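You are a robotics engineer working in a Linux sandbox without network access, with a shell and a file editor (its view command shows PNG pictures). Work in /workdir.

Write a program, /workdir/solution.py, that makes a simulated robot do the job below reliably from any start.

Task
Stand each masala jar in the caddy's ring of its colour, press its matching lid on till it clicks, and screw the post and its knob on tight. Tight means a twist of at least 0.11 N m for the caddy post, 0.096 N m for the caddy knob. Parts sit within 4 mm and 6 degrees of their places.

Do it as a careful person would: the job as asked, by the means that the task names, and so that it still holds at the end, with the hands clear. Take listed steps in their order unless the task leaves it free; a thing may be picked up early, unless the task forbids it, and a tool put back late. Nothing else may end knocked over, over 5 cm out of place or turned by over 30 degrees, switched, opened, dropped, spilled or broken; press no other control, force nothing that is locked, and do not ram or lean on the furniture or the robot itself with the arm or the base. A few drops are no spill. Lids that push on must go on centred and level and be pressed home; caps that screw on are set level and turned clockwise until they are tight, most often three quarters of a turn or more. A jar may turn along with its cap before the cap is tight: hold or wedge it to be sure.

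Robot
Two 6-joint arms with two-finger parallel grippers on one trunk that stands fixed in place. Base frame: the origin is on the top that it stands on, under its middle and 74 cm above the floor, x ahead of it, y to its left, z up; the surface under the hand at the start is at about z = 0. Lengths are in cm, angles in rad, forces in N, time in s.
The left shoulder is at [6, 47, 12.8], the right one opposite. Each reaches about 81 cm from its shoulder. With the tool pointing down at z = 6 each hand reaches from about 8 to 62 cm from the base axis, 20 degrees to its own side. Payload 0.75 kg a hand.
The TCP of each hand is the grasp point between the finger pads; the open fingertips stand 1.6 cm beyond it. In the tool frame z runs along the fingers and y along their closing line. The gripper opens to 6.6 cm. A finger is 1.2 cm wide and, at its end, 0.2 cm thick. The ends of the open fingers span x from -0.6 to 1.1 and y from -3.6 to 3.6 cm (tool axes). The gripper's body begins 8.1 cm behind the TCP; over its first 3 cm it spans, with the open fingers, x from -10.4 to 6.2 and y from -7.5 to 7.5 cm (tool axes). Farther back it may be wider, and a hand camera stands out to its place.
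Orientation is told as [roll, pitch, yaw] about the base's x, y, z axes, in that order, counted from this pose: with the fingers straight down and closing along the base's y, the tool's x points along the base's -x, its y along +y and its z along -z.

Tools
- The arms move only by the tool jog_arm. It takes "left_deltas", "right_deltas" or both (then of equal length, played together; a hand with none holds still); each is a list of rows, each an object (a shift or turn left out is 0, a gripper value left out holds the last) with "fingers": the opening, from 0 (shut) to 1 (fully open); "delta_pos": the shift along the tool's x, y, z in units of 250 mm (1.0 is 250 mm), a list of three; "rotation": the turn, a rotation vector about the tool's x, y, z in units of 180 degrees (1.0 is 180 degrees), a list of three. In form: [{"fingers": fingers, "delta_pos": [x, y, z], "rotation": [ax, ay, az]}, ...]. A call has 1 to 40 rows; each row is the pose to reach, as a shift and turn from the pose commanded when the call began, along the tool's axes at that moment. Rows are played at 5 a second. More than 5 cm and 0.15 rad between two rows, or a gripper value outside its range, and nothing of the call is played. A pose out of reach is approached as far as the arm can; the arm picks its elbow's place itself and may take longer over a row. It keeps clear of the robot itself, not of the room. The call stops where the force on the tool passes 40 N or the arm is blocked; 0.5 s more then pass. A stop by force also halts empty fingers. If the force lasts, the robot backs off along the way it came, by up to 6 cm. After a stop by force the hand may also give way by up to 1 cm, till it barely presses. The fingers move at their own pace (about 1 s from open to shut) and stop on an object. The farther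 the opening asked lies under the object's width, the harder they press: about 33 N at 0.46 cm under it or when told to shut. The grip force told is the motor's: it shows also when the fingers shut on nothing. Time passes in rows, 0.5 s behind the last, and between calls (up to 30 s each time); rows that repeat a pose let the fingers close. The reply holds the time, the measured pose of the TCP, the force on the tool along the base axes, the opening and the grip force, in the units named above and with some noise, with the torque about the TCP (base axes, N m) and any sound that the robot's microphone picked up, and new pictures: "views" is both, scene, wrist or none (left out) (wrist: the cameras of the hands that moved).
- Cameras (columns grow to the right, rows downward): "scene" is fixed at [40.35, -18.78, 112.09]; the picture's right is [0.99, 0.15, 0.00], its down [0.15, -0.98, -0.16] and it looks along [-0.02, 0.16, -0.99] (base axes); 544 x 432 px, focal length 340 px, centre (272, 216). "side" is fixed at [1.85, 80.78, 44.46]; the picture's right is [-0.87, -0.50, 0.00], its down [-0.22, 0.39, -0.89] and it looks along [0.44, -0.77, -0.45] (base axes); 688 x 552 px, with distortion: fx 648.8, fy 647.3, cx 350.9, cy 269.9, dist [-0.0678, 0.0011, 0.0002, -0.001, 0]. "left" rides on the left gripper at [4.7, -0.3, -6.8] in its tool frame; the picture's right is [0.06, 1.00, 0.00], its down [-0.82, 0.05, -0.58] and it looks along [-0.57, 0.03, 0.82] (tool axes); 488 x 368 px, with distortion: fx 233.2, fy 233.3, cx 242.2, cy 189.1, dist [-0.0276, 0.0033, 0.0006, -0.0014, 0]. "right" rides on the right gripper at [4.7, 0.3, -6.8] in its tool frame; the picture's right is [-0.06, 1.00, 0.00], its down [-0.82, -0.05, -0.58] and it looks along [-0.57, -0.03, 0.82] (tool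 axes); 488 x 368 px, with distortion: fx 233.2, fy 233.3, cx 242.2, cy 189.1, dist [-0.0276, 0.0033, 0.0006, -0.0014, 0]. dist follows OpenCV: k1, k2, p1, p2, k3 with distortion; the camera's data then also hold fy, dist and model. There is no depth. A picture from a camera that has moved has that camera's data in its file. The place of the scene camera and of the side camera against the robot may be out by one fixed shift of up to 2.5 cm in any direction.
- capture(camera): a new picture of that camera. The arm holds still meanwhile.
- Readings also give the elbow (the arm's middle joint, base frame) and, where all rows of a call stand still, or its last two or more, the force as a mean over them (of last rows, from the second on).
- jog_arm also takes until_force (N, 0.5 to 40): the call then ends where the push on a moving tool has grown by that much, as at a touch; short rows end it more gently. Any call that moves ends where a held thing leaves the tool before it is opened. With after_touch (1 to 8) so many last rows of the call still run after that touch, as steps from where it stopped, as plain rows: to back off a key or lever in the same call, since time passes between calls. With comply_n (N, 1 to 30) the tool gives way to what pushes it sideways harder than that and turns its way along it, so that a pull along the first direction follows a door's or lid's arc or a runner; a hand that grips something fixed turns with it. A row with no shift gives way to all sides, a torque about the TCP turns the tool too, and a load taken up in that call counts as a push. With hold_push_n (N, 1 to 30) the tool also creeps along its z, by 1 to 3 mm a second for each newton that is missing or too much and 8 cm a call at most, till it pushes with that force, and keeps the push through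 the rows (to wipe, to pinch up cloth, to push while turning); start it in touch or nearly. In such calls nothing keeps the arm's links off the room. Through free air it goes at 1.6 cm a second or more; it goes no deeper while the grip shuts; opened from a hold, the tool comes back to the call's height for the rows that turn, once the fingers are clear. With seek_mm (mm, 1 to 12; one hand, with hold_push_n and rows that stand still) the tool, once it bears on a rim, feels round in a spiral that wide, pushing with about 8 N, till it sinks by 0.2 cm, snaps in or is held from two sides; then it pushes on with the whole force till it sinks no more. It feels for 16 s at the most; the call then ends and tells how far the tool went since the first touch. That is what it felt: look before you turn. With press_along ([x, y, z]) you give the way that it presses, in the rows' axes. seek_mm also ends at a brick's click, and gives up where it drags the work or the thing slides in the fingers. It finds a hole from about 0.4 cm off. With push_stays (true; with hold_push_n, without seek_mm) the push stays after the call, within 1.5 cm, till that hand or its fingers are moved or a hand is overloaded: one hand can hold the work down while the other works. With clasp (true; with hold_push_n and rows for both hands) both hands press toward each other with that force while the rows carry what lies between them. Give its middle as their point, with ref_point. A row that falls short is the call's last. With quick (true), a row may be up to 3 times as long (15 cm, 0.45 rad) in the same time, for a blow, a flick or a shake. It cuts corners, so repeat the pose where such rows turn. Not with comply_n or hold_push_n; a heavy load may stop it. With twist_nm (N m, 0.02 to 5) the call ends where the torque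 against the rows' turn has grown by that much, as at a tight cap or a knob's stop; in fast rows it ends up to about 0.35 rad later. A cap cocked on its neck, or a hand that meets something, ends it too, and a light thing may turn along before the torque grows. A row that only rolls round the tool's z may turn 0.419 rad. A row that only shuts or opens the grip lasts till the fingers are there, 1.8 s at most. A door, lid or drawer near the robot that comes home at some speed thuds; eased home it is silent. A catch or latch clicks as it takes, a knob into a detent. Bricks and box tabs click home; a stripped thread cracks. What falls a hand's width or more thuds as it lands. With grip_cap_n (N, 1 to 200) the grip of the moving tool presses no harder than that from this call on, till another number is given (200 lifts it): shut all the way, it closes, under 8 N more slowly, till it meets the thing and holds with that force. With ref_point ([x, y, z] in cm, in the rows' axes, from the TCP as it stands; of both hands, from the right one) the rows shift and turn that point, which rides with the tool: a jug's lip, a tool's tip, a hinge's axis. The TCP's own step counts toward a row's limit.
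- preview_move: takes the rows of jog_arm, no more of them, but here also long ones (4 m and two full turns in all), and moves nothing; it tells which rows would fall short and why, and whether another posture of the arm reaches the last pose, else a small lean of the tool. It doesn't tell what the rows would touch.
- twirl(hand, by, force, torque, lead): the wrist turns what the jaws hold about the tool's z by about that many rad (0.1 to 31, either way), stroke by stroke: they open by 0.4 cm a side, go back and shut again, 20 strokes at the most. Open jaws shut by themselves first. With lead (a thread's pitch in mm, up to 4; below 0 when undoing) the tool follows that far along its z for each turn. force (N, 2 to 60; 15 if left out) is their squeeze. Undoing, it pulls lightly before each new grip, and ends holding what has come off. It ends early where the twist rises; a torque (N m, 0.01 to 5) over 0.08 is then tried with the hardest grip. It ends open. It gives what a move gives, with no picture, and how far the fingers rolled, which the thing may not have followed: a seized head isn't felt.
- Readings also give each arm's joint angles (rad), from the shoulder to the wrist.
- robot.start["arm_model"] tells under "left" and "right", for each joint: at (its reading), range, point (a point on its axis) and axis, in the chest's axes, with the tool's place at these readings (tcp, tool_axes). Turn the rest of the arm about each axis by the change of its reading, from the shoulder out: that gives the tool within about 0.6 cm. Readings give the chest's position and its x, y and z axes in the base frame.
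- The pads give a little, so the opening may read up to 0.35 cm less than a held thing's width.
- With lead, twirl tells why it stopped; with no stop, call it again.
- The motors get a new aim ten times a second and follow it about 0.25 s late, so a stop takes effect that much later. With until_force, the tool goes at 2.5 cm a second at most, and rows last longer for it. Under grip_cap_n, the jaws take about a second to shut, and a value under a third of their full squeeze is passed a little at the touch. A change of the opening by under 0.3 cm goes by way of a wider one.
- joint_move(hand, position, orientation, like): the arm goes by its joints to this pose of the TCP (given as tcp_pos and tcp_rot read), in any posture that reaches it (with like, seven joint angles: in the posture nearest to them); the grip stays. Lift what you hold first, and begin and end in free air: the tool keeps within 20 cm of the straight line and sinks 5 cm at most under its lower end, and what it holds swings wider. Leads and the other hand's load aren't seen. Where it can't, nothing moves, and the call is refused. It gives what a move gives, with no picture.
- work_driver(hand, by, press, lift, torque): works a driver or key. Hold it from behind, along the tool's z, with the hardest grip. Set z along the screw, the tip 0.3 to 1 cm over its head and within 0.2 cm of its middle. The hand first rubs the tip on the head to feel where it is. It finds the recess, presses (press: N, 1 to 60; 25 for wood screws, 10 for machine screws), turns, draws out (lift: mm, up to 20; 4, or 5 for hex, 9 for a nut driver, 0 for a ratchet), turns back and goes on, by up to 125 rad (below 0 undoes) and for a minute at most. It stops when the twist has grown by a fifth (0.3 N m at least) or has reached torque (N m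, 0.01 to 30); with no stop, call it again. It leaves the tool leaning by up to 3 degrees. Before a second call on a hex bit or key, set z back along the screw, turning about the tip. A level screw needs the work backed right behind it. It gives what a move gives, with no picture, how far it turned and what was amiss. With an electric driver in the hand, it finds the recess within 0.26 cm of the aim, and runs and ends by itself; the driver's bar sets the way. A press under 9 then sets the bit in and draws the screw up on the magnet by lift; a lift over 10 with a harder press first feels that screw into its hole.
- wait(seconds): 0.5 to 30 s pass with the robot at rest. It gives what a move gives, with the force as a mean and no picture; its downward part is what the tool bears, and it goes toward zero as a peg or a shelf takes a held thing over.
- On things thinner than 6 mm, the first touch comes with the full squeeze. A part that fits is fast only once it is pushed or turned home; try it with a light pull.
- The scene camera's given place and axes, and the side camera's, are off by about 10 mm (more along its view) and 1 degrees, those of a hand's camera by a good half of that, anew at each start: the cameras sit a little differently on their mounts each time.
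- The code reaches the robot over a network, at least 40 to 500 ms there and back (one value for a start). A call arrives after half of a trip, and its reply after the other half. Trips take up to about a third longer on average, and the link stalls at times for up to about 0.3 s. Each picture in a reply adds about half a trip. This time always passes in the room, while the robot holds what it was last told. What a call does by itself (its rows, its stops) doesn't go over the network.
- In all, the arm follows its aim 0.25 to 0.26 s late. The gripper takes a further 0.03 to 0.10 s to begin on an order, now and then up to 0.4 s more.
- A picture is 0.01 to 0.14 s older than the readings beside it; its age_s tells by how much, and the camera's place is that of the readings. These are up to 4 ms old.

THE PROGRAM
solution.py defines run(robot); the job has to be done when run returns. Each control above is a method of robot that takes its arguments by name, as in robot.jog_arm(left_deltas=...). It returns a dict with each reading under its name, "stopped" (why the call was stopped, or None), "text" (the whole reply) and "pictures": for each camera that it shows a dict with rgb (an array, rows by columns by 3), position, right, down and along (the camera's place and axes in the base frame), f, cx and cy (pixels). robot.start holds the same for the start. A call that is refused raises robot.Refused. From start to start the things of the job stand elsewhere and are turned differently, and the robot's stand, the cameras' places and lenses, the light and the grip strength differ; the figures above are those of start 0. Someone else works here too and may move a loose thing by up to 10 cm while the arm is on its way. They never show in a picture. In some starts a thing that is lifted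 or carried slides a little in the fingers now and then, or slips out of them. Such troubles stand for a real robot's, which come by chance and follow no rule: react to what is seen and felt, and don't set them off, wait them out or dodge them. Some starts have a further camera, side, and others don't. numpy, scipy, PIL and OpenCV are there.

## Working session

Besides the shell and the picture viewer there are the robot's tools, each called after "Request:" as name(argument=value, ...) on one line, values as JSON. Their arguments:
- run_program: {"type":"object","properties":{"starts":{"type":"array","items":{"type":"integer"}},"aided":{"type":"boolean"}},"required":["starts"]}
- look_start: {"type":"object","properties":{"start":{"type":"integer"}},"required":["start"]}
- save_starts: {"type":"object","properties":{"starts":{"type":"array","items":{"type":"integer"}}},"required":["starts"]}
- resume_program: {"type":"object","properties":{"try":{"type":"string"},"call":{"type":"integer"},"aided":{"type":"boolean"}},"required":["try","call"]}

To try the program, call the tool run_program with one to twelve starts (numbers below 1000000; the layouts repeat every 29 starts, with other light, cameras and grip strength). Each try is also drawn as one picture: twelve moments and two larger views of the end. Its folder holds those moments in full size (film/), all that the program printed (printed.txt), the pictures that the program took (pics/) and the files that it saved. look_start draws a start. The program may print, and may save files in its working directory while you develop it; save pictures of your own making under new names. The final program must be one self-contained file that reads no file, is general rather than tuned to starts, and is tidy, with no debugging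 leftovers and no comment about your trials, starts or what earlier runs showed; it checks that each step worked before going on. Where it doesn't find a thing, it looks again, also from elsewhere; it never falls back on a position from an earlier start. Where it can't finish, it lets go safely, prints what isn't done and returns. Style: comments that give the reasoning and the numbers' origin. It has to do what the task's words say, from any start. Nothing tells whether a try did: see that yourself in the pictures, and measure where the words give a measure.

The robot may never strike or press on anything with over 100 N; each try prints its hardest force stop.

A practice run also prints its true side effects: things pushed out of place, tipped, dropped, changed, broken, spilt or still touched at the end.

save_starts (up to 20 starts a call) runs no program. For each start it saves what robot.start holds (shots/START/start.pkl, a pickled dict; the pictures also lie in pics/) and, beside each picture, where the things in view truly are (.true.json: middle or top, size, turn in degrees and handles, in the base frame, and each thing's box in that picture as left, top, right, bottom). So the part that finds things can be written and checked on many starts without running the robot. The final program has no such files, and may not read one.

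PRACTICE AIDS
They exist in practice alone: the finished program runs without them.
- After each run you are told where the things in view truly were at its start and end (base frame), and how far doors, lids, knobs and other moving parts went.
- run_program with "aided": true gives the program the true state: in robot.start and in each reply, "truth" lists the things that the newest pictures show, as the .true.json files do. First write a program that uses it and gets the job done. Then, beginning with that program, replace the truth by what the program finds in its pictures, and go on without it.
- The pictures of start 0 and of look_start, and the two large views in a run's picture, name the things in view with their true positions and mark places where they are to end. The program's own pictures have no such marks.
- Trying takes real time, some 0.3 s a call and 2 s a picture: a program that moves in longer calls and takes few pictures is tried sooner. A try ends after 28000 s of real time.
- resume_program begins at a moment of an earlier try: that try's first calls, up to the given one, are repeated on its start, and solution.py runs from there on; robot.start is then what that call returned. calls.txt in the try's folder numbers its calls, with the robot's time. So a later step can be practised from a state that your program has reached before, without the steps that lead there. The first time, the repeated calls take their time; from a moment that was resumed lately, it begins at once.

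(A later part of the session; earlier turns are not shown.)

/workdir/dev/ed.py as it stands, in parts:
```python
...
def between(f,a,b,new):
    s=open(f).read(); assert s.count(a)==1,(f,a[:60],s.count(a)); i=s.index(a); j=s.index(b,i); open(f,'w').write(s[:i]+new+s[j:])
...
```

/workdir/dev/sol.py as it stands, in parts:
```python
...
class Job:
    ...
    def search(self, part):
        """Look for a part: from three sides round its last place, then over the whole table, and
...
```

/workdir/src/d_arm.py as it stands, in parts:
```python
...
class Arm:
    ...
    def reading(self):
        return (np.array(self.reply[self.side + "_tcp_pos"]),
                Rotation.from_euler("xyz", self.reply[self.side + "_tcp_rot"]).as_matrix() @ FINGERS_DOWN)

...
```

```bash
cd /workdir; dev/e.sh <<'EOF'
between(D,'            # After a stop or a last row that fell short','            if short and not stopped:','''            # After a stop or a row that fell short, the next rows count from where the arm has got to.
            # If that row lacks some turn only, it is the better guess: a hand that presses lies far from its aim.
            short = len(path) > 1 and np.linalg.norm(self.reading()[0] - batch[-1][0]) > 5
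            lacking = re.search(r"out of reach.*row (\\d+):.*short by ([\\d.]+) cm", text)
            cut = stopped or short or lacking and float(lacking[2]) > 0
            self.aim = self.reading() if cut else batch[int(lacking[1]) - 1 if lacking else -1]
            self.adrift = bool(self.adrift or cut or lacking)
''')
EOF
grep -n -A14 "After a stop or a row" src/d_arm.py; cp dev/driver.py solution.py
```

```text
167:            # After a stop or a row that fell short, the next rows count from where the arm has got to.
168-            # If that row lacks some turn only, it is the better guess: a hand that presses lies far from its aim.
169-            short = len(path) > 1 and np.linalg.norm(self.reading()[0] - batch[-1][0]) > 5
170-            lacking = re.search(r"out of reach.*row (\d+):.*short by ([\d.]+) cm", text)
171-            cut = stopped or short or lacking and float(lacking[2]) > 0
172-            self.aim = self.reading() if cut else batch[int(lacking[1]) - 1 if lacking else -1]
173-            self.adrift = bool(self.adrift or cut or lacking)
174-            if short and not stopped:
175-                raise Trouble(f"the {self.side} arm fell short of its aim")
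176-            if stopped and "twist_nm" not in options:
177-                raise Trouble(f"the {self.side} arm stopped: {stopped}")
178-        return self.view() if look else None
179-
180-    def anchor(self):
181-        """Rows count from the pose last commanded, which after a stop is known only roughly, and
```

Request:
run_program(starts=[1022,1023,1024,1025,1026,1027,1028,1029,1030,1031,1032,1033])

```text
start 1022: the program ran to its end; ended at 1159 s after 572 calls; force stops 0; side effects: none; picture: runs/059_start1022/film.png
truly, at the start (base frame, cm): spice caddy middle [39.6, -6.5, 1.5], turned -90.0 degrees; masala jar middle [34.9, -26.9, 3.6], turned -91.0 degrees; masala jar middle [44.2, 44.2, 3.2], turned -94.0 degrees; masala jar middle [35.7, 22.6, 3.6], turned -10.0 degrees; masala jar middle [44.6, -59.6, 3.2], turned -56.0 degrees; masala jar middle [44.5, 26.2, 3.6], turned -179.0 degrees; masala jar middle [20.7, -54.6, 3.2], turned -73.0 degrees; masala jar middle [35.7, 13.1, 3.6], turned 150.0 degrees; masala jar middle [44.0, -29.9, 3.6], turned 42.0 degrees; masala jar lid middle [24.2, 29.6, 1.9], turned 117.0 degrees; masala jar lid middle [24.9, -36.2, 1.9], turned -91.0 degrees; masala jar lid middle [32.0, -45.1, 1.9], turned -23.0 degrees; masala jar lid middle [35.7, 32.1, 1.9], turned -90.0 degrees; masala jar lid middle [34.7, -36.4, 1.9], turned -91.0 degrees; masala jar lid middle [29.7, 45.0, 1.5], turned 161.0 degrees; masala jar lid middle [60.5, -33.1, 1.5], turned -169.0 degrees
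truly, at the end (base frame, cm): spice caddy middle [39.5, -6.6, 1.5], turned -90.0 degrees; masala jar middle [48.7, -6.4, 4.4], turned -52.0 degrees; masala jar middle [46.0, -12.9, 4.4], turned 156.0 degrees; masala jar middle [39.6, -15.6, 4.4], turned -80.0 degrees; masala jar middle [33.1, -13.0, 4.4], turned 15.0 degrees; masala jar middle [30.4, -6.5, 4.4], turned 124.0 degrees; masala jar middle [33.2, 0.0, 4.4], turned -1.0 degrees; masala jar middle [39.6, 2.4, 4.4], turned 141.0 degrees; masala jar middle [46.1, -0.2, 4.4], turned 64.0 degrees; masala jar lid middle [48.7, -6.4, 8.6], turned 52.0 degrees; masala jar lid middle [46.0, -12.9, 8.6], turned -77.0 degrees; masala jar lid middle [39.6, -15.6, 8.6], turned 11.0 degrees; masala jar lid middle [33.1, -13.0, 8.6], turned -166.0 degrees; masala jar lid middle [30.4, -6.5, 8.6], turned -52.0 degrees; masala jar lid middle [33.2, 0.0, 8.6], turned 109.0 degrees; masala jar lid middle [39.6, 2.4, 8.6], turned 104.0 degrees
Done: jars, lids, post and knob are in place.

start 1023: the program ran to its end; ended at 1206 s after 547 calls; force stops 0; side effects: none; picture: runs/059_start1023/film.png
truly, at the start (base frame, cm): spice caddy middle [37.1, 3.5, 1.5], turned -92.0 degrees; masala jar middle [37.1, -17.5, 3.6], turned -90.0 degrees; masala jar middle [46.9, 24.5, 3.6], turned -50.0 degrees; masala jar middle [13.6, 28.4, 3.2], turned 63.0 degrees; masala jar middle [48.8, -27.3, 3.6], turned 123.0 degrees; masala jar middle [42.6, 54.1, 3.2], turned 113.0 degrees; masala jar middle [56.5, -41.4, 3.2], turned 58.0 degrees; masala jar middle [37.3, 43.3, 3.6], turned 172.0 degrees; masala jar middle [46.9, -17.5, 3.6], turned -170.0 degrees; masala jar lid middle [27.2, 29.4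, 1.9], turned -31.0 degrees; masala jar lid middle [7.2, -29.2, 1.5], turned 118.0 degrees; masala jar lid middle [27.3, -36.5, 1.9], turned -90.0 degrees; masala jar lid middle [32.3, 52.5, 1.5], turned 7.0 degrees; masala jar lid middle [37.0, -36.3, 1.9], turned -134.0 degrees; masala jar lid middle [27.3, 43.5, 1.9], turned -90.0 degrees; masala jar lid middle [27.9, -20.4, 1.9], turned 1.0 degrees
truly, at the end (base frame, cm): spice caddy middle [37.0, 3.6, 1.5], turned -92.0 degrees; masala jar middle [46.2, 3.3, 4.4], turned -83.0 degrees; masala jar middle [43.3, -3.1, 4.4], turned -104.0 degrees; masala jar middle [36.9, -5.6, 4.4], turned 103.0 degrees; masala jar middle [30.4, -2.6, 4.4], turned 111.0 degrees; masala jar middle [28.0, 3.7, 4.4], turned 39.0 degrees; masala jar middle [30.9, 10.2, 4.4], turned 121.0 degrees; masala jar middle [37.4, 12.6, 4.4], turned 123.0 degrees; masala jar middle [43.6, 9.9, 4.4], turned -97.0 degrees; masala jar lid middle [46.2, 3.3, 8.6], turned -39.0 degrees; masala jar lid middle [43.3, -3.1, 8.6], turned -36.0 degrees; masala jar lid middle [36.9, -5.6, 8.6], turned -58.0 degrees; masala jar lid middle [30.4, -2.6, 8.6], turned -66.0 degrees; masala jar lid middle [28.0, 3.7, 8.6], turned -85.0 degrees; masala jar lid middle [30.9, 10.2, 8.6], turned -135.0 degrees; masala jar lid middle [37.4, 12.6, 8.6], turned 62.0 degrees
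Done: jars, lids, post and knob are in place.

start 1024: the program ran to its end; ended at 1097 s after 530 calls; force stops 0; side effects: none; picture: runs/059_start1024/film.png
truly, at the start (base frame, cm): spice caddy middle [39.6, 3.5, 1.5], turned -90.0 degrees; masala jar middle [42.7, -17.8, 3.6], turned 9.0 degrees; masala jar middle [38.4, 46.6, 3.6], turned -36.0 degrees; masala jar middle [39.4, 35.2, 3.6], turned 83.0 degrees; masala jar middle [47.6, -49.5, 3.2], turned -128.0 degrees; masala jar middle [58.2, 35.8, 3.2], turned 134.0 degrees; masala jar middle [18.5, -33.0, 3.2], turned -112.0 degrees; masala jar middle [34.6, 26.4, 3.6], turned 171.0 degrees; masala jar middle [62.2, -22.7, 3.2], turned 168.0 degrees; masala jar lid middle [25.9, 35.0, 1.9], turned -92.0 degrees; masala jar lid middle [27.3, -27.0, 1.9], turned -90.0 degrees; masala jar lid middle [27.3, -36.5, 1.9], turned -90.0 degrees; masala jar lid middle [24.9, 53.9, 1.5], turned -124.0 degrees; masala jar lid middle [37.4, -33.7, 1.9], turned -17.0 degrees; masala jar lid middle [26.3, 44.5, 1.9], turned -92.0 degrees; masala jar lid middle [27.3, -17.5, 1.9], turned -90.0 degrees
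truly, at the end (base frame, cm): spice caddy middle [39.4, 3.9, 1.5], turned -89.0 degrees; masala jar middle [48.5, 4.1, 4.4], turned 17.0 degrees; masala jar middle [46.0, -2.4, 4.4], turned -142.0 degrees; masala jar middle [39.5, -5.3, 4.4], turned 75.0 degrees; masala jar middle [33.1, -2.7, 4.4], turned -115.0 degrees; masala jar middle [30.3, 3.7, 4.4], turned 86.0 degrees; masala jar middle [32.8, 10.1, 4.4], turned -171.0 degrees; masala jar middle [39.4, 13.0, 4.4], turned 161.0 degrees; masala jar middle [45.6, 10.4, 4.4], turned -125.0 degrees; masala jar lid middle [48.5, 4.1, 8.6], turned -111.0 degrees; masala jar lid middle [46.0, -2.4, 8.6], turned -102.0 degrees; masala jar lid middle [39.5, -5.3, 8.6], turned -64.0 degrees; masala jar lid middle [33.1, -2.7, 8.6], turned 154.0 degrees; masala jar lid middle [30.3, 3.7, 8.6], turned 26.0 degrees; masala jar lid middle [32.8, 10.1, 8.6], turned -128.0 degrees; masala jar lid middle [39.4, 13.0, 8.6], turned -33.0 degrees
Done: jars, lids, post and knob are in place.

start 1025: the program ran to its end; ended at 895 s after 419 calls; force stops 0; side effects: none; picture: runs/059_start1025/film.png
truly, at the start (base frame, cm): spice caddy middle [37.4, 3.8, 1.5], turned -91.0 degrees; masala jar middle [37.1, -17.5, 3.6], turned -90.0 degrees; masala jar middle [45.6, 35.7, 3.6], turned -160.0 degrees; masala jar middle [26.7, 52.5, 3.2], turned -33.0 degrees; masala jar middle [48.3, -33.7, 3.6], turned 10.0 degrees; masala jar middle [48.8, 54.6, 3.2], turned -11.0 degrees; masala jar middle [64.2, -25.5, 3.2], turned 176.0 degrees; masala jar middle [37.1, 24.5, 3.6], turned 150.0 degrees; masala jar middle [46.9, -17.5, 3.6], turned -170.0 degrees; masala jar lid middle [25.9, 28.0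, 1.9], turned 143.0 degrees; masala jar lid middle [40.5, -48.0, 1.5], turned 132.0 degrees; masala jar lid middle [31.7, -35.9, 1.9], turned 163.0 degrees; masala jar lid middle [37.1, 43.5, 1.9], turned -90.0 degrees; masala jar lid middle [16.5, -6.5, 1.5], turned 8.0 degrees; masala jar lid middle [27.3, 43.5, 1.9], turned -90.0 degrees; masala jar lid middle [28.2, -26.0, 1.9], turned 150.0 degrees
truly, at the end (base frame, cm): spice caddy middle [37.4, 3.8, 1.5], turned -91.0 degrees; masala jar middle [46.4, 3.6, 4.4], turned -94.0 degrees; masala jar middle [43.6, -2.7, 4.4], turned 132.0 degrees; masala jar middle [37.2, -5.3, 4.4], turned -77.0 degrees; masala jar middle [30.9, -2.5, 4.4], turned 4.0 degrees; masala jar middle [28.4, 4.0, 4.4], turned -85.0 degrees; masala jar middle [31.3, 10.4, 4.4], turned -148.0 degrees; masala jar middle [37.7, 12.9, 4.4], turned 137.0 degrees; masala jar middle [44.0, 10.1, 4.4], turned -94.0 degrees; masala jar lid middle [46.4, 3.6, 8.6], turned 135.0 degrees; masala jar lid middle [43.6, -2.7, 8.6], turned -176.0 degrees; masala jar lid middle [37.2, -5.3, 8.6], turned -165.0 degrees; masala jar lid middle [30.9, -2.5, 8.6], turned -140.0 degrees; masala jar lid middle [28.4, 4.0, 8.6], turned 22.0 degrees; masala jar lid middle [31.3, 10.4, 8.6], turned -136.0 degrees; masala jar lid middle [37.7, 12.9, 8.6], turned -143.0 degrees
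Trying again: the left arm stopped: stopped in row 8 (left hand): the held thing left the tool; the commanded pose is now the measured one.
Trying again: no hand can get at the post and its seat.
Trying again: no hand can get at the post and its seat.
Trying again: no hand can get at the post and its seat.
Trying again: no hand can get at the post and its seat.
Trying again: no hand can get at the post and its seat.
Trying again: no hand can get at the post and its seat.
Trying again: no hand can get at the post and its seat.
Not done: post, knob.

start 1026: the program ran to its end; ended at 1229 s after 584 calls; force stops 0; side effects: none; picture: runs/059_start1026/film.png
truly, at the start (base frame, cm): spice caddy middle [39.6, 3.5, 1.5], turned -90.0 degrees; masala jar middle [63.3, -29.1, 3.2], turned 44.0 degrees; masala jar middle [21.8, 27.6, 3.6], turned -118.0 degrees; masala jar middle [35.4, 35.4, 3.6], turned -16.0 degrees; masala jar middle [35.9, -49.2, 3.2], turned -34.0 degrees; masala jar middle [43.6, 25.1, 3.6], turned -174.0 degrees; masala jar middle [59.3, -39.3, 3.2], turned -178.0 degrees; masala jar middle [34.4, 25.9, 3.6], turned 144.0 degrees; masala jar middle [39.8, -18.2, 3.6], turned 76.0 degrees; masala jar lid middle [25.7, 36.4, 1.9], turned -96.0 degrees; masala jar lid middle [44.7, -27.6, 1.9], turned 149.0 degrees; masala jar lid middle [10.8, -34.4, 1.5], turned -98.0 degrees; masala jar lid middle [35.8, 46.2, 1.9], turned -60.0 degrees; masala jar lid middle [31.9, -36.8, 1.9], turned 77.0 degrees; masala jar lid middle [26.7, 45.8, 1.9], turned -96.0 degrees; masala jar lid middle [19.4, -3.7, 1.5], turned 86.0 degrees
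truly, at the end (base frame, cm): spice caddy middle [39.6, 3.8, 1.5], turned -88.0 degrees; masala jar middle [48.8, 4.1, 4.4], turned 77.0 degrees; masala jar middle [46.3, -2.3, 4.4], turned 162.0 degrees; masala jar middle [39.8, -5.3, 4.4], turned -17.0 degrees; masala jar middle [33.3, -2.7, 4.4], turned -67.0 degrees; masala jar middle [30.4, 3.5, 4.4], turned 158.0 degrees; masala jar middle [32.9, 10.1, 4.4], turned -122.0 degrees; masala jar middle [39.4, 12.9, 4.4], turned 137.0 degrees; masala jar middle [45.9, 10.4, 4.4], turned 171.0 degrees; masala jar lid middle [48.8, 4.1, 8.6], turned -114.0 degrees; masala jar lid middle [46.3, -2.3, 8.6], turned 170.0 degrees; masala jar lid middle [39.8, -5.3, 8.6], turned 156.0 degrees; masala jar lid middle [33.3, -2.7, 8.6], turned -159.0 degrees; masala jar lid middle [30.4, 3.5, 8.6], turned 128.0 degrees; masala jar lid middle [32.9, 10.1, 8.6], turned -148.0 degrees; masala jar lid middle [39.4, 12.9, 8.6], turned 116.0 degrees
Trying again: the orange lid did not click.
Trying again: the orange lid did not click.
Done: jars, lids, post and knob are in place.

start 1027: the program ran to its end; ended at 1148 s after 560 calls; force stops 0; side effects: none; picture: runs/059_start1027/film.png
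truly, at the start (base frame, cm): spice caddy middle [32.2, -11.5, 1.5], turned -93.0 degrees; masala jar middle [40.5, -33.4, 3.6], turned 90.0 degrees; masala jar middle [41.6, 13.3, 3.6], turned -58.0 degrees; masala jar middle [30.3, 19.9, 3.6], turned 90.0 degrees; masala jar middle [31.5, -33.1, 3.6], turned 12.0 degrees; masala jar middle [41.0, 24.4, 3.6], turned -170.0 degrees; masala jar middle [57.4, -51.9, 3.2], turned -87.0 degrees; masala jar middle [34.3, 37.3, 3.2], turned -82.0 degrees; masala jar middle [8.9, -28.4, 3.2], turned -11.0 degrees; masala jar lid middle [23.2, 10.8, 1.9], turned 169.0 degrees; masala jar lid middle [22.3, -42.0, 1.9], turned -90.0 degrees; masala jar lid middle [16.9, -63.3, 1.5], turned 109.0 degrees; masala jar lid middle [32.1, 28.5, 1.9], turned -90.0 degrees; masala jar lid middle [37.6, -52.5, 1.9], turned 70.0 degrees; masala jar lid middle [22.3, 28.5, 1.9], turned -90.0 degrees; masala jar lid middle [22.3, -32.5, 1.9], turned -90.0 degrees
truly, at the end (base frame, cm): spice caddy middle [32.4, -11.3, 1.5], turned -93.0 degrees; masala jar middle [41.4, -11.7, 4.4], turned 152.0 degrees; masala jar middle [38.4, -18.0, 4.4], turned -132.0 degrees; masala jar middle [31.9, -20.3, 4.4], turned 25.0 degrees; masala jar middle [25.7, -17.4, 4.4], turned 100.0 degrees; masala jar middle [23.2, -10.9, 4.4], turned 137.0 degrees; masala jar middle [26.2, -4.5, 4.4], turned 16.0 degrees; masala jar middle [32.8, -2.2, 4.4], turned -114.0 degrees; masala jar middle [39.1, -5.1, 4.4], turned -41.0 degrees; masala jar lid middle [41.4, -11.7, 8.6], turned 140.0 degrees; masala jar lid middle [38.4, -18.0, 8.6], turned -65.0 degrees; masala jar lid middle [31.9, -20.3, 8.6], turned -174.0 degrees; masala jar lid middle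 [25.7, -17.4, 8.6], turned -159.0 degrees; masala jar lid middle [23.2, -10.9, 8.6], turned 144.0 degrees; masala jar lid middle [26.2, -4.5, 8.6], turned -107.0 degrees; masala jar lid middle [32.8, -2.2, 8.6], turned -73.0 degrees
Done: jars, lids, post and knob are in place.

start 1028: the program ran to its end; ended at 1171 s after 524 calls; force stops 0; side effects: none; picture: runs/059_start1028/film.png
truly, at the start (base frame, cm): spice caddy middle [34.6, -1.5, 1.5], turned -90.0 degrees; masala jar middle [13.2, -3.2, 3.2], turned 114.0 degrees; masala jar middle [42.5, 23.2, 3.6], turned 1.0 degrees; masala jar middle [43.5, 36.5, 3.6], turned -87.0 degrees; masala jar middle [33.2, -28.7, 3.6], turned 140.0 degrees; masala jar middle [54.0, 43.1, 3.2], turned 44.0 degrees; masala jar middle [46.9, -53.3, 3.2], turned -133.0 degrees; masala jar middle [31.0, 26.9, 3.6], turned 63.0 degrees; masala jar middle [51.2, -39.3, 3.2], turned 8.0 degrees; masala jar lid middle [22.3, 29.0, 1.9], turned -90.0 degrees; masala jar lid middle [11.1, -34.8, 1.5], turned 99.0 degrees; masala jar lid middle [23.4, -52.3, 1.5], turned 11.0 degrees; masala jar lid middle [32.1, 38.5, 1.9], turned -90.0 degrees; masala jar lid middle [60.4, -29.7, 1.5], turned 23.0 degrees; masala jar lid middle [10.3, 33.2, 1.5], turned -127.0 degrees; masala jar lid middle [22.3, -22.5, 1.9], turned -90.0 degrees
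truly, at the end (base frame, cm): spice caddy middle [34.9, -2.2, 1.5], turned -95.0 degrees; masala jar middle [44.0, -2.9, 4.4], turned 84.0 degrees; masala jar middle [40.7, -9.2, 4.4], turned -84.0 degrees; masala jar middle [34.2, -11.2, 4.4], turned 175.0 degrees; masala jar middle [27.9, -8.2, 4.4], turned -139.0 degrees; masala jar middle [25.8, -1.6, 4.4], turned 6.0 degrees; masala jar middle [29.0, 4.7, 4.4], turned -76.0 degrees; masala jar middle [35.5, 6.8, 4.4], turned 42.0 degrees; masala jar middle [41.8, 3.7, 4.4], turned 79.0 degrees; masala jar lid middle [44.0, -2.9, 8.6], turned -95.0 degrees; masala jar lid middle [40.7, -9.2, 8.6], turned -2.0 degrees; masala jar lid middle [34.2, -11.2, 8.6], turned 73.0 degrees; masala jar lid middle [27.9, -8.2, 8.6], turned -144.0 degrees; masala jar lid middle [25.8, -1.6, 8.6], turned 167.0 degrees; masala jar lid middle [29.0, 4.7, 8.6], turned -122.0 degrees; masala jar lid middle [35.5, 6.8, 8.6], turned -89.0 degrees
Done: jars, lids, post and knob are in place.

start 1029: the program ran to its end; ended at 1067 s after 560 calls; force stops 0; side effects: none; picture: runs/059_start1029/film.png
truly, at the start (base frame, cm): spice caddy middle [39.6, 3.5, 1.5], turned -90.0 degrees; masala jar middle [17.0, -21.1, 3.2], turned 72.0 degrees; masala jar middle [46.9, 24.5, 3.6], turned -50.0 degrees; masala jar middle [9.7, 29.7, 3.2], turned 16.0 degrees; masala jar middle [39.6, -15.2, 3.6], turned 58.0 degrees; masala jar middle [57.0, 36.7, 3.2], turned 133.0 degrees; masala jar middle [46.6, -27.0, 3.6], turned -160.0 degrees; masala jar middle [37.1, 24.5, 3.6], turned 150.0 degrees; masala jar middle [28.0, -27.7, 3.6], turned -82.0 degrees; masala jar lid middle [27.3, 34.0, 1.9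], turned -90.0 degrees; masala jar lid middle [37.1, -36.8, 1.9], turned 0.0 degrees; masala jar lid middle [25.6, -48.2, 1.5], turned 95.0 degrees; masala jar lid middle [38.5, 39.8, 1.9], turned 148.0 degrees; masala jar lid middle [36.5, -25.0, 1.9], turned 4.0 degrees; masala jar lid middle [25.0, 43.1, 1.9], turned -130.0 degrees; masala jar lid middle [27.6, -36.8, 1.9], turned 0.0 degrees
truly, at the end (base frame, cm): spice caddy middle [39.5, 3.8, 1.5], turned -91.0 degrees; masala jar middle [48.5, 3.7, 4.4], turned 4.0 degrees; masala jar middle [45.9, -2.7, 4.4], turned -123.0 degrees; masala jar middle [39.4, -5.4, 4.4], turned -7.0 degrees; masala jar middle [33.0, -2.5, 4.4], turned 21.0 degrees; masala jar middle [30.4, 3.7, 4.4], turned 61.0 degrees; masala jar middle [33.0, 10.3, 4.4], turned -120.0 degrees; masala jar middle [39.5, 12.9, 4.4], turned 143.0 degrees; masala jar middle [46.0, 10.1, 4.4], turned -15.0 degrees; masala jar lid middle [48.5, 3.7, 8.6], turned -105.0 degrees; masala jar lid middle [45.9, -2.7, 8.6], turned 30.0 degrees; masala jar lid middle [39.4, -5.4, 8.6], turned 150.0 degrees; masala jar lid middle [33.0, -2.5, 8.6], turned 99.0 degrees; masala jar lid middle [30.4, 3.7, 8.6], turned 28.0 degrees; masala jar lid middle [33.0, 10.3, 8.6], turned -169.0 degrees; masala jar lid middle [39.5, 12.9, 8.6], turned 86.0 degrees
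Done: jars, lids, post and knob are in place.

start 1030: the program ran to its end; ended at 1076 s after 558 calls; force stops 0; side effects: none; picture: runs/059_start1030/film.png
truly, at the start (base frame, cm): spice caddy middle [39.4, -1.1, 1.5], turned -90.0 degrees; masala jar middle [37.1, -22.5, 3.6], turned -90.0 degrees; masala jar middle [42.4, 25.7, 3.6], turned 34.0 degrees; masala jar middle [29.3, 20.1, 3.6], turned 22.0 degrees; masala jar middle [53.0, -52.1, 3.2], turned 123.0 degrees; masala jar middle [48.9, 38.1, 3.6], turned -46.0 degrees; masala jar middle [37.1, -41.5, 3.6], turned 110.0 degrees; masala jar middle [9.7, 1.6, 3.2], turned -110.0 degrees; masala jar middle [47.2, -26.6, 3.6], turned 135.0 degrees; masala jar lid middle [27.3, 29.0, 1.9], turned -90.0 degrees; masala jar lid middle [27.0, -23.1, 1.9], turned -88.0 degrees; masala jar lid middle [28.5, -40.8, 1.9], turned -179.0 degrees; masala jar lid middle [37.1, 38.5, 1.9], turned -90.0 degrees; masala jar lid middle [37.1, -32.0, 1.9], turned -90.0 degrees; masala jar lid middle [42.5, 47.8, 1.5], turned 92.0 degrees; masala jar lid middle [48.4, -38.7, 1.9], turned -86.0 degrees
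truly, at the end (base frame, cm): spice caddy middle [38.3, -2.7, 1.5], turned -90.0 degrees; masala jar middle [47.3, -2.8, 4.4], turned -82.0 degrees; masala jar middle [44.8, -9.1, 4.4], turned -38.0 degrees; masala jar middle [38.3, -11.7, 4.4], turned -37.0 degrees; masala jar middle [31.8, -9.0, 4.4], turned -104.0 degrees; masala jar middle [29.3, -2.6, 4.4], turned -97.0 degrees; masala jar middle [31.9, 3.9, 4.4], turned 164.0 degrees; masala jar middle [38.4, 6.4, 4.4], turned -134.0 degrees; masala jar middle [44.9, 3.7, 4.4], turned -149.0 degrees; masala jar lid middle [47.3, -2.8, 8.6], turned -112.0 degrees; masala jar lid middle [44.8, -9.1, 8.6], turned -94.0 degrees; masala jar lid middle [38.3, -11.7, 8.6], turned -147.0 degrees; masala jar lid middle [31.8, -9.0, 8.6], turned -28.0 degrees; masala jar lid middle [29.3, -2.6, 8.6], turned -53.0 degrees; masala jar lid middle [31.9, 3.9, 8.6], turned 34.0 degrees; masala jar lid middle [38.4, 6.4, 8.6], turned 10.0 degrees
Done: jars, lids, post and knob are in place.

start 1031: the program ran to its end; ended at 1120 s after 566 calls; force stops 0; side effects: none; picture: runs/059_start1031/film.png
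truly, at the start (base frame, cm): spice caddy middle [35.0, 4.1, 1.5], turned -92.0 degrees; masala jar middle [43.4, -18.3, 3.6], turned -22.0 degrees; masala jar middle [46.9, 24.5, 3.6], turned -50.0 degrees; masala jar middle [56.2, 40.6, 3.2], turned 52.0 degrees; masala jar middle [38.4, -36.8, 3.6], turned 6.0 degrees; masala jar middle [47.6, 52.7, 3.2], turned -124.0 degrees; masala jar middle [38.3, -46.4, 3.2], turned 175.0 degrees; masala jar middle [36.8, 27.9, 3.6], turned -25.0 degrees; masala jar middle [47.7, -30.2, 3.6], turned -9.0 degrees; masala jar lid middle [25.7, 30.6, 1.9], turned -81.0 degrees; masala jar lid middle [8.3, -29.3, 1.5], turned -176.0 degrees; masala jar lid middle [27.3, -36.5, 1.9], turned -90.0 degrees; masala jar lid middle [37.1, 43.5, 1.9], turned -90.0 degrees; masala jar lid middle [37.1, -27.0, 1.9], turned -90.0 degrees; masala jar lid middle [27.3, 43.5, 1.9], turned -90.0 degrees; masala jar lid middle [27.3, -17.5, 1.9], turned -90.0 degrees
truly, at the end (base frame, cm): spice caddy middle [35.0, 4.2, 1.5], turned -91.0 degrees; masala jar middle [44.1, 4.0, 4.4], turned -3.0 degrees; masala jar middle [41.3, -2.4, 4.4], turned -106.0 degrees; masala jar middle [34.7, -5.0, 4.4], turned 44.0 degrees; masala jar middle [28.4, -2.0, 4.4], turned 102.0 degrees; masala jar middle [25.9, 4.3, 4.4], turned 166.0 degrees; masala jar middle [28.7, 10.7, 4.4], turned -129.0 degrees; masala jar middle [35.1, 13.3, 4.4], turned -42.0 degrees; masala jar middle [41.6, 10.4, 4.4], turned 71.0 degrees; masala jar lid middle [44.1, 4.0, 8.6], turned -87.0 degrees; masala jar lid middle [41.3, -2.4, 8.6], turned 42.0 degrees; masala jar lid middle [34.7, -5.0, 8.6], turned -55.0 degrees; masala jar lid middle [28.4, -2.0, 8.6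], turned -146.0 degrees; masala jar lid middle [25.9, 4.3, 8.6], turned -52.0 degrees; masala jar lid middle [28.7, 10.7, 8.6], turned -138.0 degrees; masala jar lid middle [35.1, 13.3, 8.6], turned -33.0 degrees
Done: jars, lids, post and knob are in place.

start 1032: the program ran to its end; ended at 1159 s after 571 calls; force stops 0; side effects: none; picture: runs/059_start1032/film.png
truly, at the start (base frame, cm): spice caddy middle [39.6, -6.5, 1.5], turned -90.0 degrees; masala jar middle [35.1, -27.5, 3.6], turned -170.0 degrees; masala jar middle [47.7, 17.4, 3.6], turned 47.0 degrees; masala jar middle [27.4, 24.9, 3.6], turned -56.0 degrees; masala jar middle [62.8, -43.3, 3.2], turned 160.0 degrees; masala jar middle [22.0, 43.7, 3.2], turned 6.0 degrees; masala jar middle [32.2, -59.3, 3.2], turned 36.0 degrees; masala jar middle [37.1, 14.5, 3.6], turned 150.0 degrees; masala jar middle [37.9, -46.5, 3.6], turned -17.0 degrees; masala jar lid middle [8.8, 31.6, 1.5], turned 80.0 degrees; masala jar lid middle [27.3, -37.0, 1.9], turned -90.0 degrees; masala jar lid middle [26.8, -48.2, 1.9], turned 125.0 degrees; masala jar lid middle [54.2, 43.8, 1.5], turned 113.0 degrees; masala jar lid middle [37.1, -37.0, 1.9], turned -90.0 degrees; masala jar lid middle [37.0, 27.1, 1.9], turned -27.0 degrees; masala jar lid middle [27.3, -27.5, 1.9], turned -90.0 degrees
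truly, at the end (base frame, cm): spice caddy middle [39.5, -6.5, 1.5], turned -90.0 degrees; masala jar middle [48.6, -6.5, 4.4], turned -131.0 degrees; masala jar middle [46.0, -13.0, 4.4], turned -36.0 degrees; masala jar middle [39.6, -15.5, 4.4], turned -118.0 degrees; masala jar middle [33.1, -13.0, 4.4], turned -131.0 degrees; masala jar middle [30.5, -6.6, 4.4], turned -36.0 degrees; masala jar middle [33.1, 0.0, 4.4], turned 88.0 degrees; masala jar middle [39.5, 2.6, 4.4], turned 143.0 degrees; masala jar middle [45.8, -0.1, 4.4], turned 34.0 degrees; masala jar lid middle [48.6, -6.5, 8.6], turned 48.0 degrees; masala jar lid middle [46.0, -13.0, 8.6], turned -71.0 degrees; masala jar lid middle [39.6, -15.5, 8.6], turned 173.0 degrees; masala jar lid middle [33.1, -13.0, 8.6], turned 13.0 degrees; masala jar lid middle [30.5, -6.6, 8.6], turned -49.0 degrees; masala jar lid middle [33.1, 0.0, 8.6], turned -57.0 degrees; masala jar lid middle [39.5, 2.6, 8.6], turned -79.0 degrees
Done: jars, lids, post and knob are in place.

start 1033: the program ran to its end; ended at 1239 s after 626 calls; force stops 0; side effects: none; picture: runs/059_start1033/film.png
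truly, at the start (base frame, cm): spice caddy middle [39.6, -6.5, 1.5], turned -90.0 degrees; masala jar middle [39.4, -28.9, 3.6], turned 2.0 degrees; masala jar middle [46.9, 14.5, 3.6], turned -50.0 degrees; masala jar middle [35.5, 29.8, 3.6], turned 0.0 degrees; masala jar middle [48.1, -41.2, 3.6], turned -30.0 degrees; masala jar middle [31.4, 43.5, 3.2], turned -173.0 degrees; masala jar middle [37.9, -57.8, 3.2], turned -17.0 degrees; masala jar middle [35.0, 20.3, 3.6], turned 94.0 degrees; masala jar middle [11.5, -17.1, 3.2], turned 118.0 degrees; masala jar lid middle [42.1, 44.8, 1.5], turned -14.0 degrees; masala jar lid middle [27.3, -37.0, 1.9], turned -90.0 degrees; masala jar lid middle [27.3, -46.5, 1.9], turned -90.0 degrees; masala jar lid middle [46.8, 33.6, 1.9], turned 11.0 degrees; masala jar lid middle [37.1, -37.0, 1.9], turned -90.0 degrees; masala jar lid middle [27.3, 33.5, 1.9], turned -90.0 degrees; masala jar lid middle [18.0, -36.9, 1.5], turned -22.0 degrees
truly, at the end (base frame, cm): spice caddy middle [39.6, -6.7, 1.5], turned -91.0 degrees; masala jar middle [48.6, -6.8, 4.4], turned 46.0 degrees; masala jar middle [45.9, -13.3, 4.4], turned -126.0 degrees; masala jar middle [39.4, -15.9, 4.4], turned -80.0 degrees; masala jar middle [33.1, -12.9, 4.4], turned 88.0 degrees; masala jar middle [30.4, -6.7, 4.4], turned 112.0 degrees; masala jar middle [33.3, -0.1, 4.4], turned 57.0 degrees; masala jar middle [39.7, 2.4, 4.4], turned 125.0 degrees; masala jar middle [46.0, -0.2, 4.4], turned 99.0 degrees; masala jar lid middle [48.6, -6.8, 8.6], turned -120.0 degrees; masala jar lid middle [45.9, -13.3, 8.6], turned -75.0 degrees; masala jar lid middle [39.4, -15.9, 8.6], turned -50.0 degrees; masala jar lid middle [33.1,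 -12.9, 8.6], turned -70.0 degrees; masala jar lid middle [30.4, -6.7, 8.6], turned -49.0 degrees; masala jar lid middle [33.3, -0.1, 8.6], turned -119.0 degrees; masala jar lid middle [39.7, 2.4, 8.6], turned -150.0 degrees
Done: jars, lids, post and knob are in place.
```

View /workdir/runs/059_start1025/film.png

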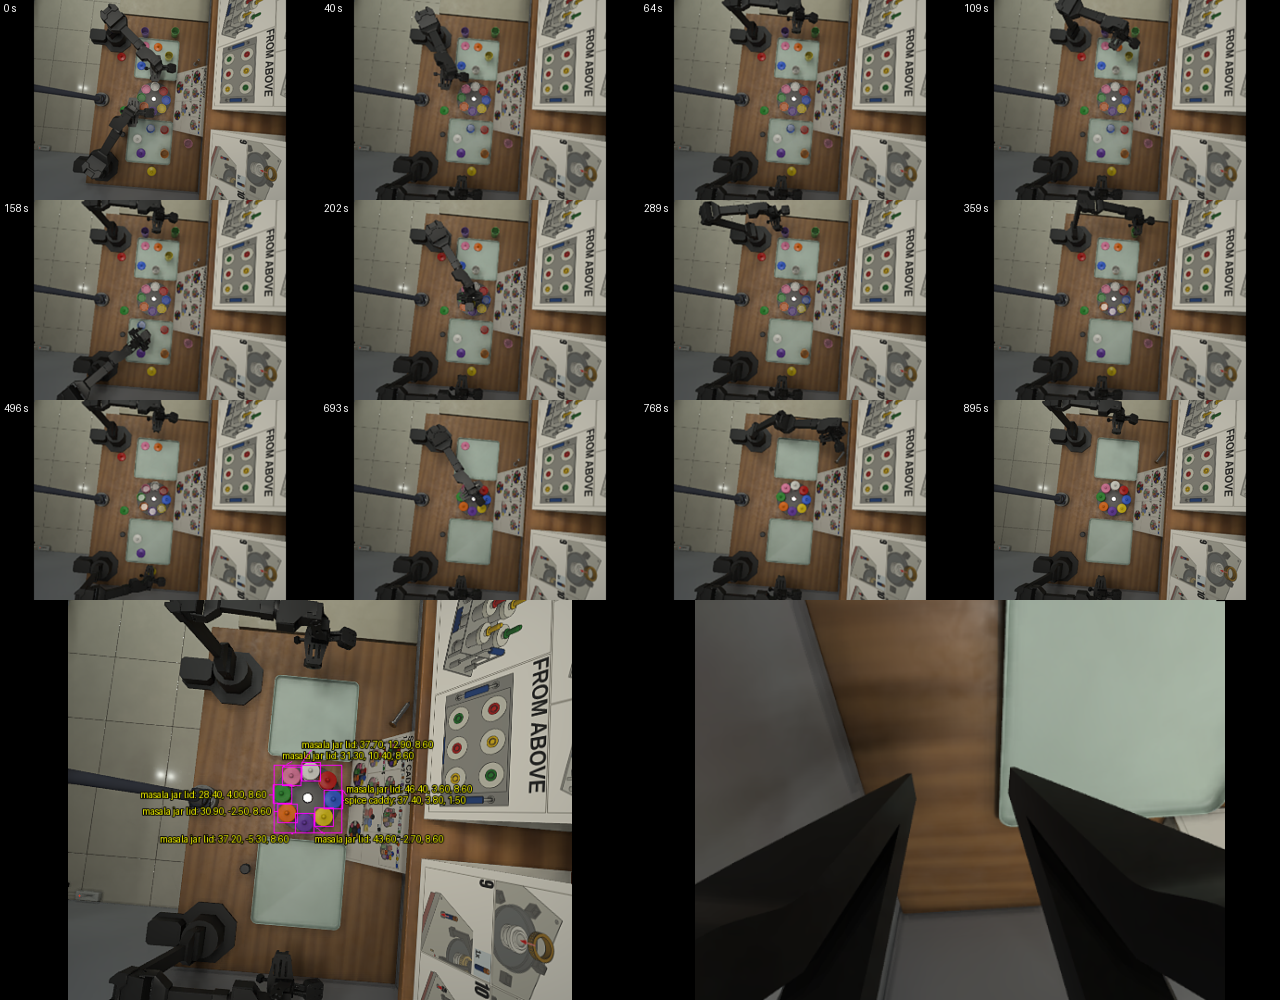

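```bash
cd /workdir; n=$(grep -n "trip post" runs/059_start1025/detail.txt | head -1 | cut -d: -f1); sed -n "$n,\$p" runs/059_start1025/detail.txt | cut -c1-200 | head -70; grep -n "left the tool" runs/059_start1025/replies.txt | cut -c1-400; ls runs/059_start1025/state_3[6-9]* runs/059_start1025/ov/*loc*
```

```text
[382 t=731.3] trip post
[382 t=731.3] plan post
  plan left lean 0.45 yaws -0.57 -1.38 from [66.484 33.467  0.2  ] wait [15.     0.046  0.   ]
[382 t=731.3] pick left post 
  [383] fit refit: d [ 0.243 -0.193 -0.082] turn [ 0. -0. -0.] sup 0.74 n 106
  [385] steer r 0.35 t -0.08 z 0.20 ang 0.011 F [3.4, -0.5, 2.3]
  [385] fit refit: d [-0.049  0.051  0.079] turn [ 0. -0. -0.] sup 0.62 n 78
  [386] steer r 0.21 t 0.08 z -0.68 ang 0.005 F [6.8, -0.9, 2.1]
  [387] steer r 0.13 t 0.16 z 1.14 ang 0.014 F [2.6, 0.5, 2.1]
  [388] steer r -0.03 t 0.19 z 0.18 ang 0.017 F [0.5, 0.7, 1.9]
  [389] steer r -0.17 t 0.15 z -0.60 ang 0.007 F [-8.9, 1.7, 0.3]
  [390] steer r 0.02 t 0.02 z -0.44 ang 0.009 F [-9.1, 0.8, -0.8]
  width 1.62 grip 32.5
[391 t=746.6] put_down left  
  TROUBLE in put_down the left arm stopped: stopped in row 8 (left hand): the held thing left the tool; the commanded pose is now the measured one
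  TROUBLE in trip the left arm stopped: stopped in row 8 (left hand): the held thing left the tool; the commanded pose is now the measured one
[392 t=750.9] recover
[395 t=754.4] trip post
[395 t=754.4] search post
  [400] locate post True 13.0s 0.88/316 0.94/336 0.41/170 0.69/239 0.36/126 0.46/185 0.58/236 0.39/144 0.49/181 0.40/150 0.36/107 0.32/146 0.00/0
     middle [69.791 39.405  1.4  ] tilt 94 
[400 t=768.3] plan post
  TROUBLE in plan no hand can get at the post and its seat
  TROUBLE in trip no hand can get at the post and its seat
[400 t=768.3] recover
[400 t=768.3] trip post
[400 t=768.3] search post
  [403] locate post True 10.8s 0.92/343 0.93/343 0.45/178 0.45/183 0.55/198 0.41/165 0.37/109 0.34/144 0.38/157 0.47/190 0.54/206 0.38/144 0.00/0
     middle [69.713 39.413  1.513] tilt 95 
[403 t=788.0] plan post
  TROUBLE in plan no hand can get at the post and its seat
  TROUBLE in trip no hand can get at the post and its seat
[403 t=788.0] recover
[403 t=788.0] trip post
[403 t=788.0] search post
  [406] locate post True 8.6s 0.91/348 0.36/150 0.61/230 0.37/132 0.44/186 0.38/162 0.56/235 0.38/156 0.45/183 0.34/145 0.42/176 0.41/169 0.00/0
     middle [69.76  39.399  1.431] tilt 94 
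[406 t=807.5] plan post
  TROUBLE in plan no hand can get at the post and its seat
  TROUBLE in trip no hand can get at the post and its seat
[406 t=807.5] recover
[406 t=807.5] trip post
[406 t=807.5] search post
  [409] locate post True 7.4s 0.91/342 0.90/337 0.39/160 0.45/181 0.63/225 0.46/176 0.53/220 0.40/164 0.47/190 0.36/108 0.47/184 0.35/145 0.00/0
     middle [69.79  39.411  1.416] tilt 94 
[409 t=826.9] plan post
  TROUBLE in plan no hand can get at the post and its seat
  TROUBLE in trip no hand can get at the post and its seat
[409 t=826.9] recover
[409 t=826.9] trip post
[409 t=826.9] search post
  [412] locate post True 7.5s 0.87/328 0.39/161 0.56/208 0.46/183 0.64/243 0.59/213 0.47/191 0.56/236 0.50/199 0.38/160 0.47/182 0.35/149 0.00/0
     middle [69.834 39.371  1.254] tilt 92 
[412 t=846.0] plan post
  TROUBLE in plan no hand can get at the post and its seat
  TROUBLE in trip no hand can get at the post and its seat
[412 t=846.0] recover
[412 t=846.0] trip post
[412 t=846.0] search post
  [415] locate post True 6.2s 0.87/326 0.91/341 0.47/193 0.40/161 0.61/218 0.29/121 0.42/174 0.31/96 0.45/172 0.56/196 0.41/171 0.30/114 0.00/0
     middle [69.721 39.399  1.486] tilt 95 
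[415 t=865.0] plan post
  TROUBLE in plan no hand can get at the post and its seat
  TROUBLE in trip no hand can get at the post and its seat
[415 t=865.0] recover
[415 t=865.0] trip post
[415 t=865.0] search post
  [418] locate post True 9.8s 0.92/346 0.72/272 0.41/171 0.66/238 0.43/172 0.45/190 0.45/184 0.28/88 0.52/185 0.39/171 0.36/132 0.44/180 0.00/0
     middle [69.768 39.42   1.41 ] tilt 94 
[418 t=884.0] plan post
393:392 t=750.9 put_down jog_arm {'left_deltas': 30, 'views': 'wrist'} | [62.93, 33.83, 25.96] [0.016, -0.426, -0.599] F[-4.8, 0.6, -3.9] T[-0.03, 0.08, -0.02] w0.02 g25.5 | stopped in row 8 (left hand): the held thing left the tool; the commanded pose is now the measured one
runs/059_start1025/ov/400_loc.jpg
runs/059_start1025/ov/403_loc.jpg
runs/059_start1025/ov/406_loc.jpg
runs/059_start1025/ov/409_loc.jpg
runs/059_start1025/ov/412_loc.jpg
runs/059_start1025/ov/415_loc.jpg
runs/059_start1025/ov/418_loc.jpg
runs/059_start1025/state_368.pkl
runs/059_start1025/state_382.pkl
runs/059_start1025/state_395.pkl
```

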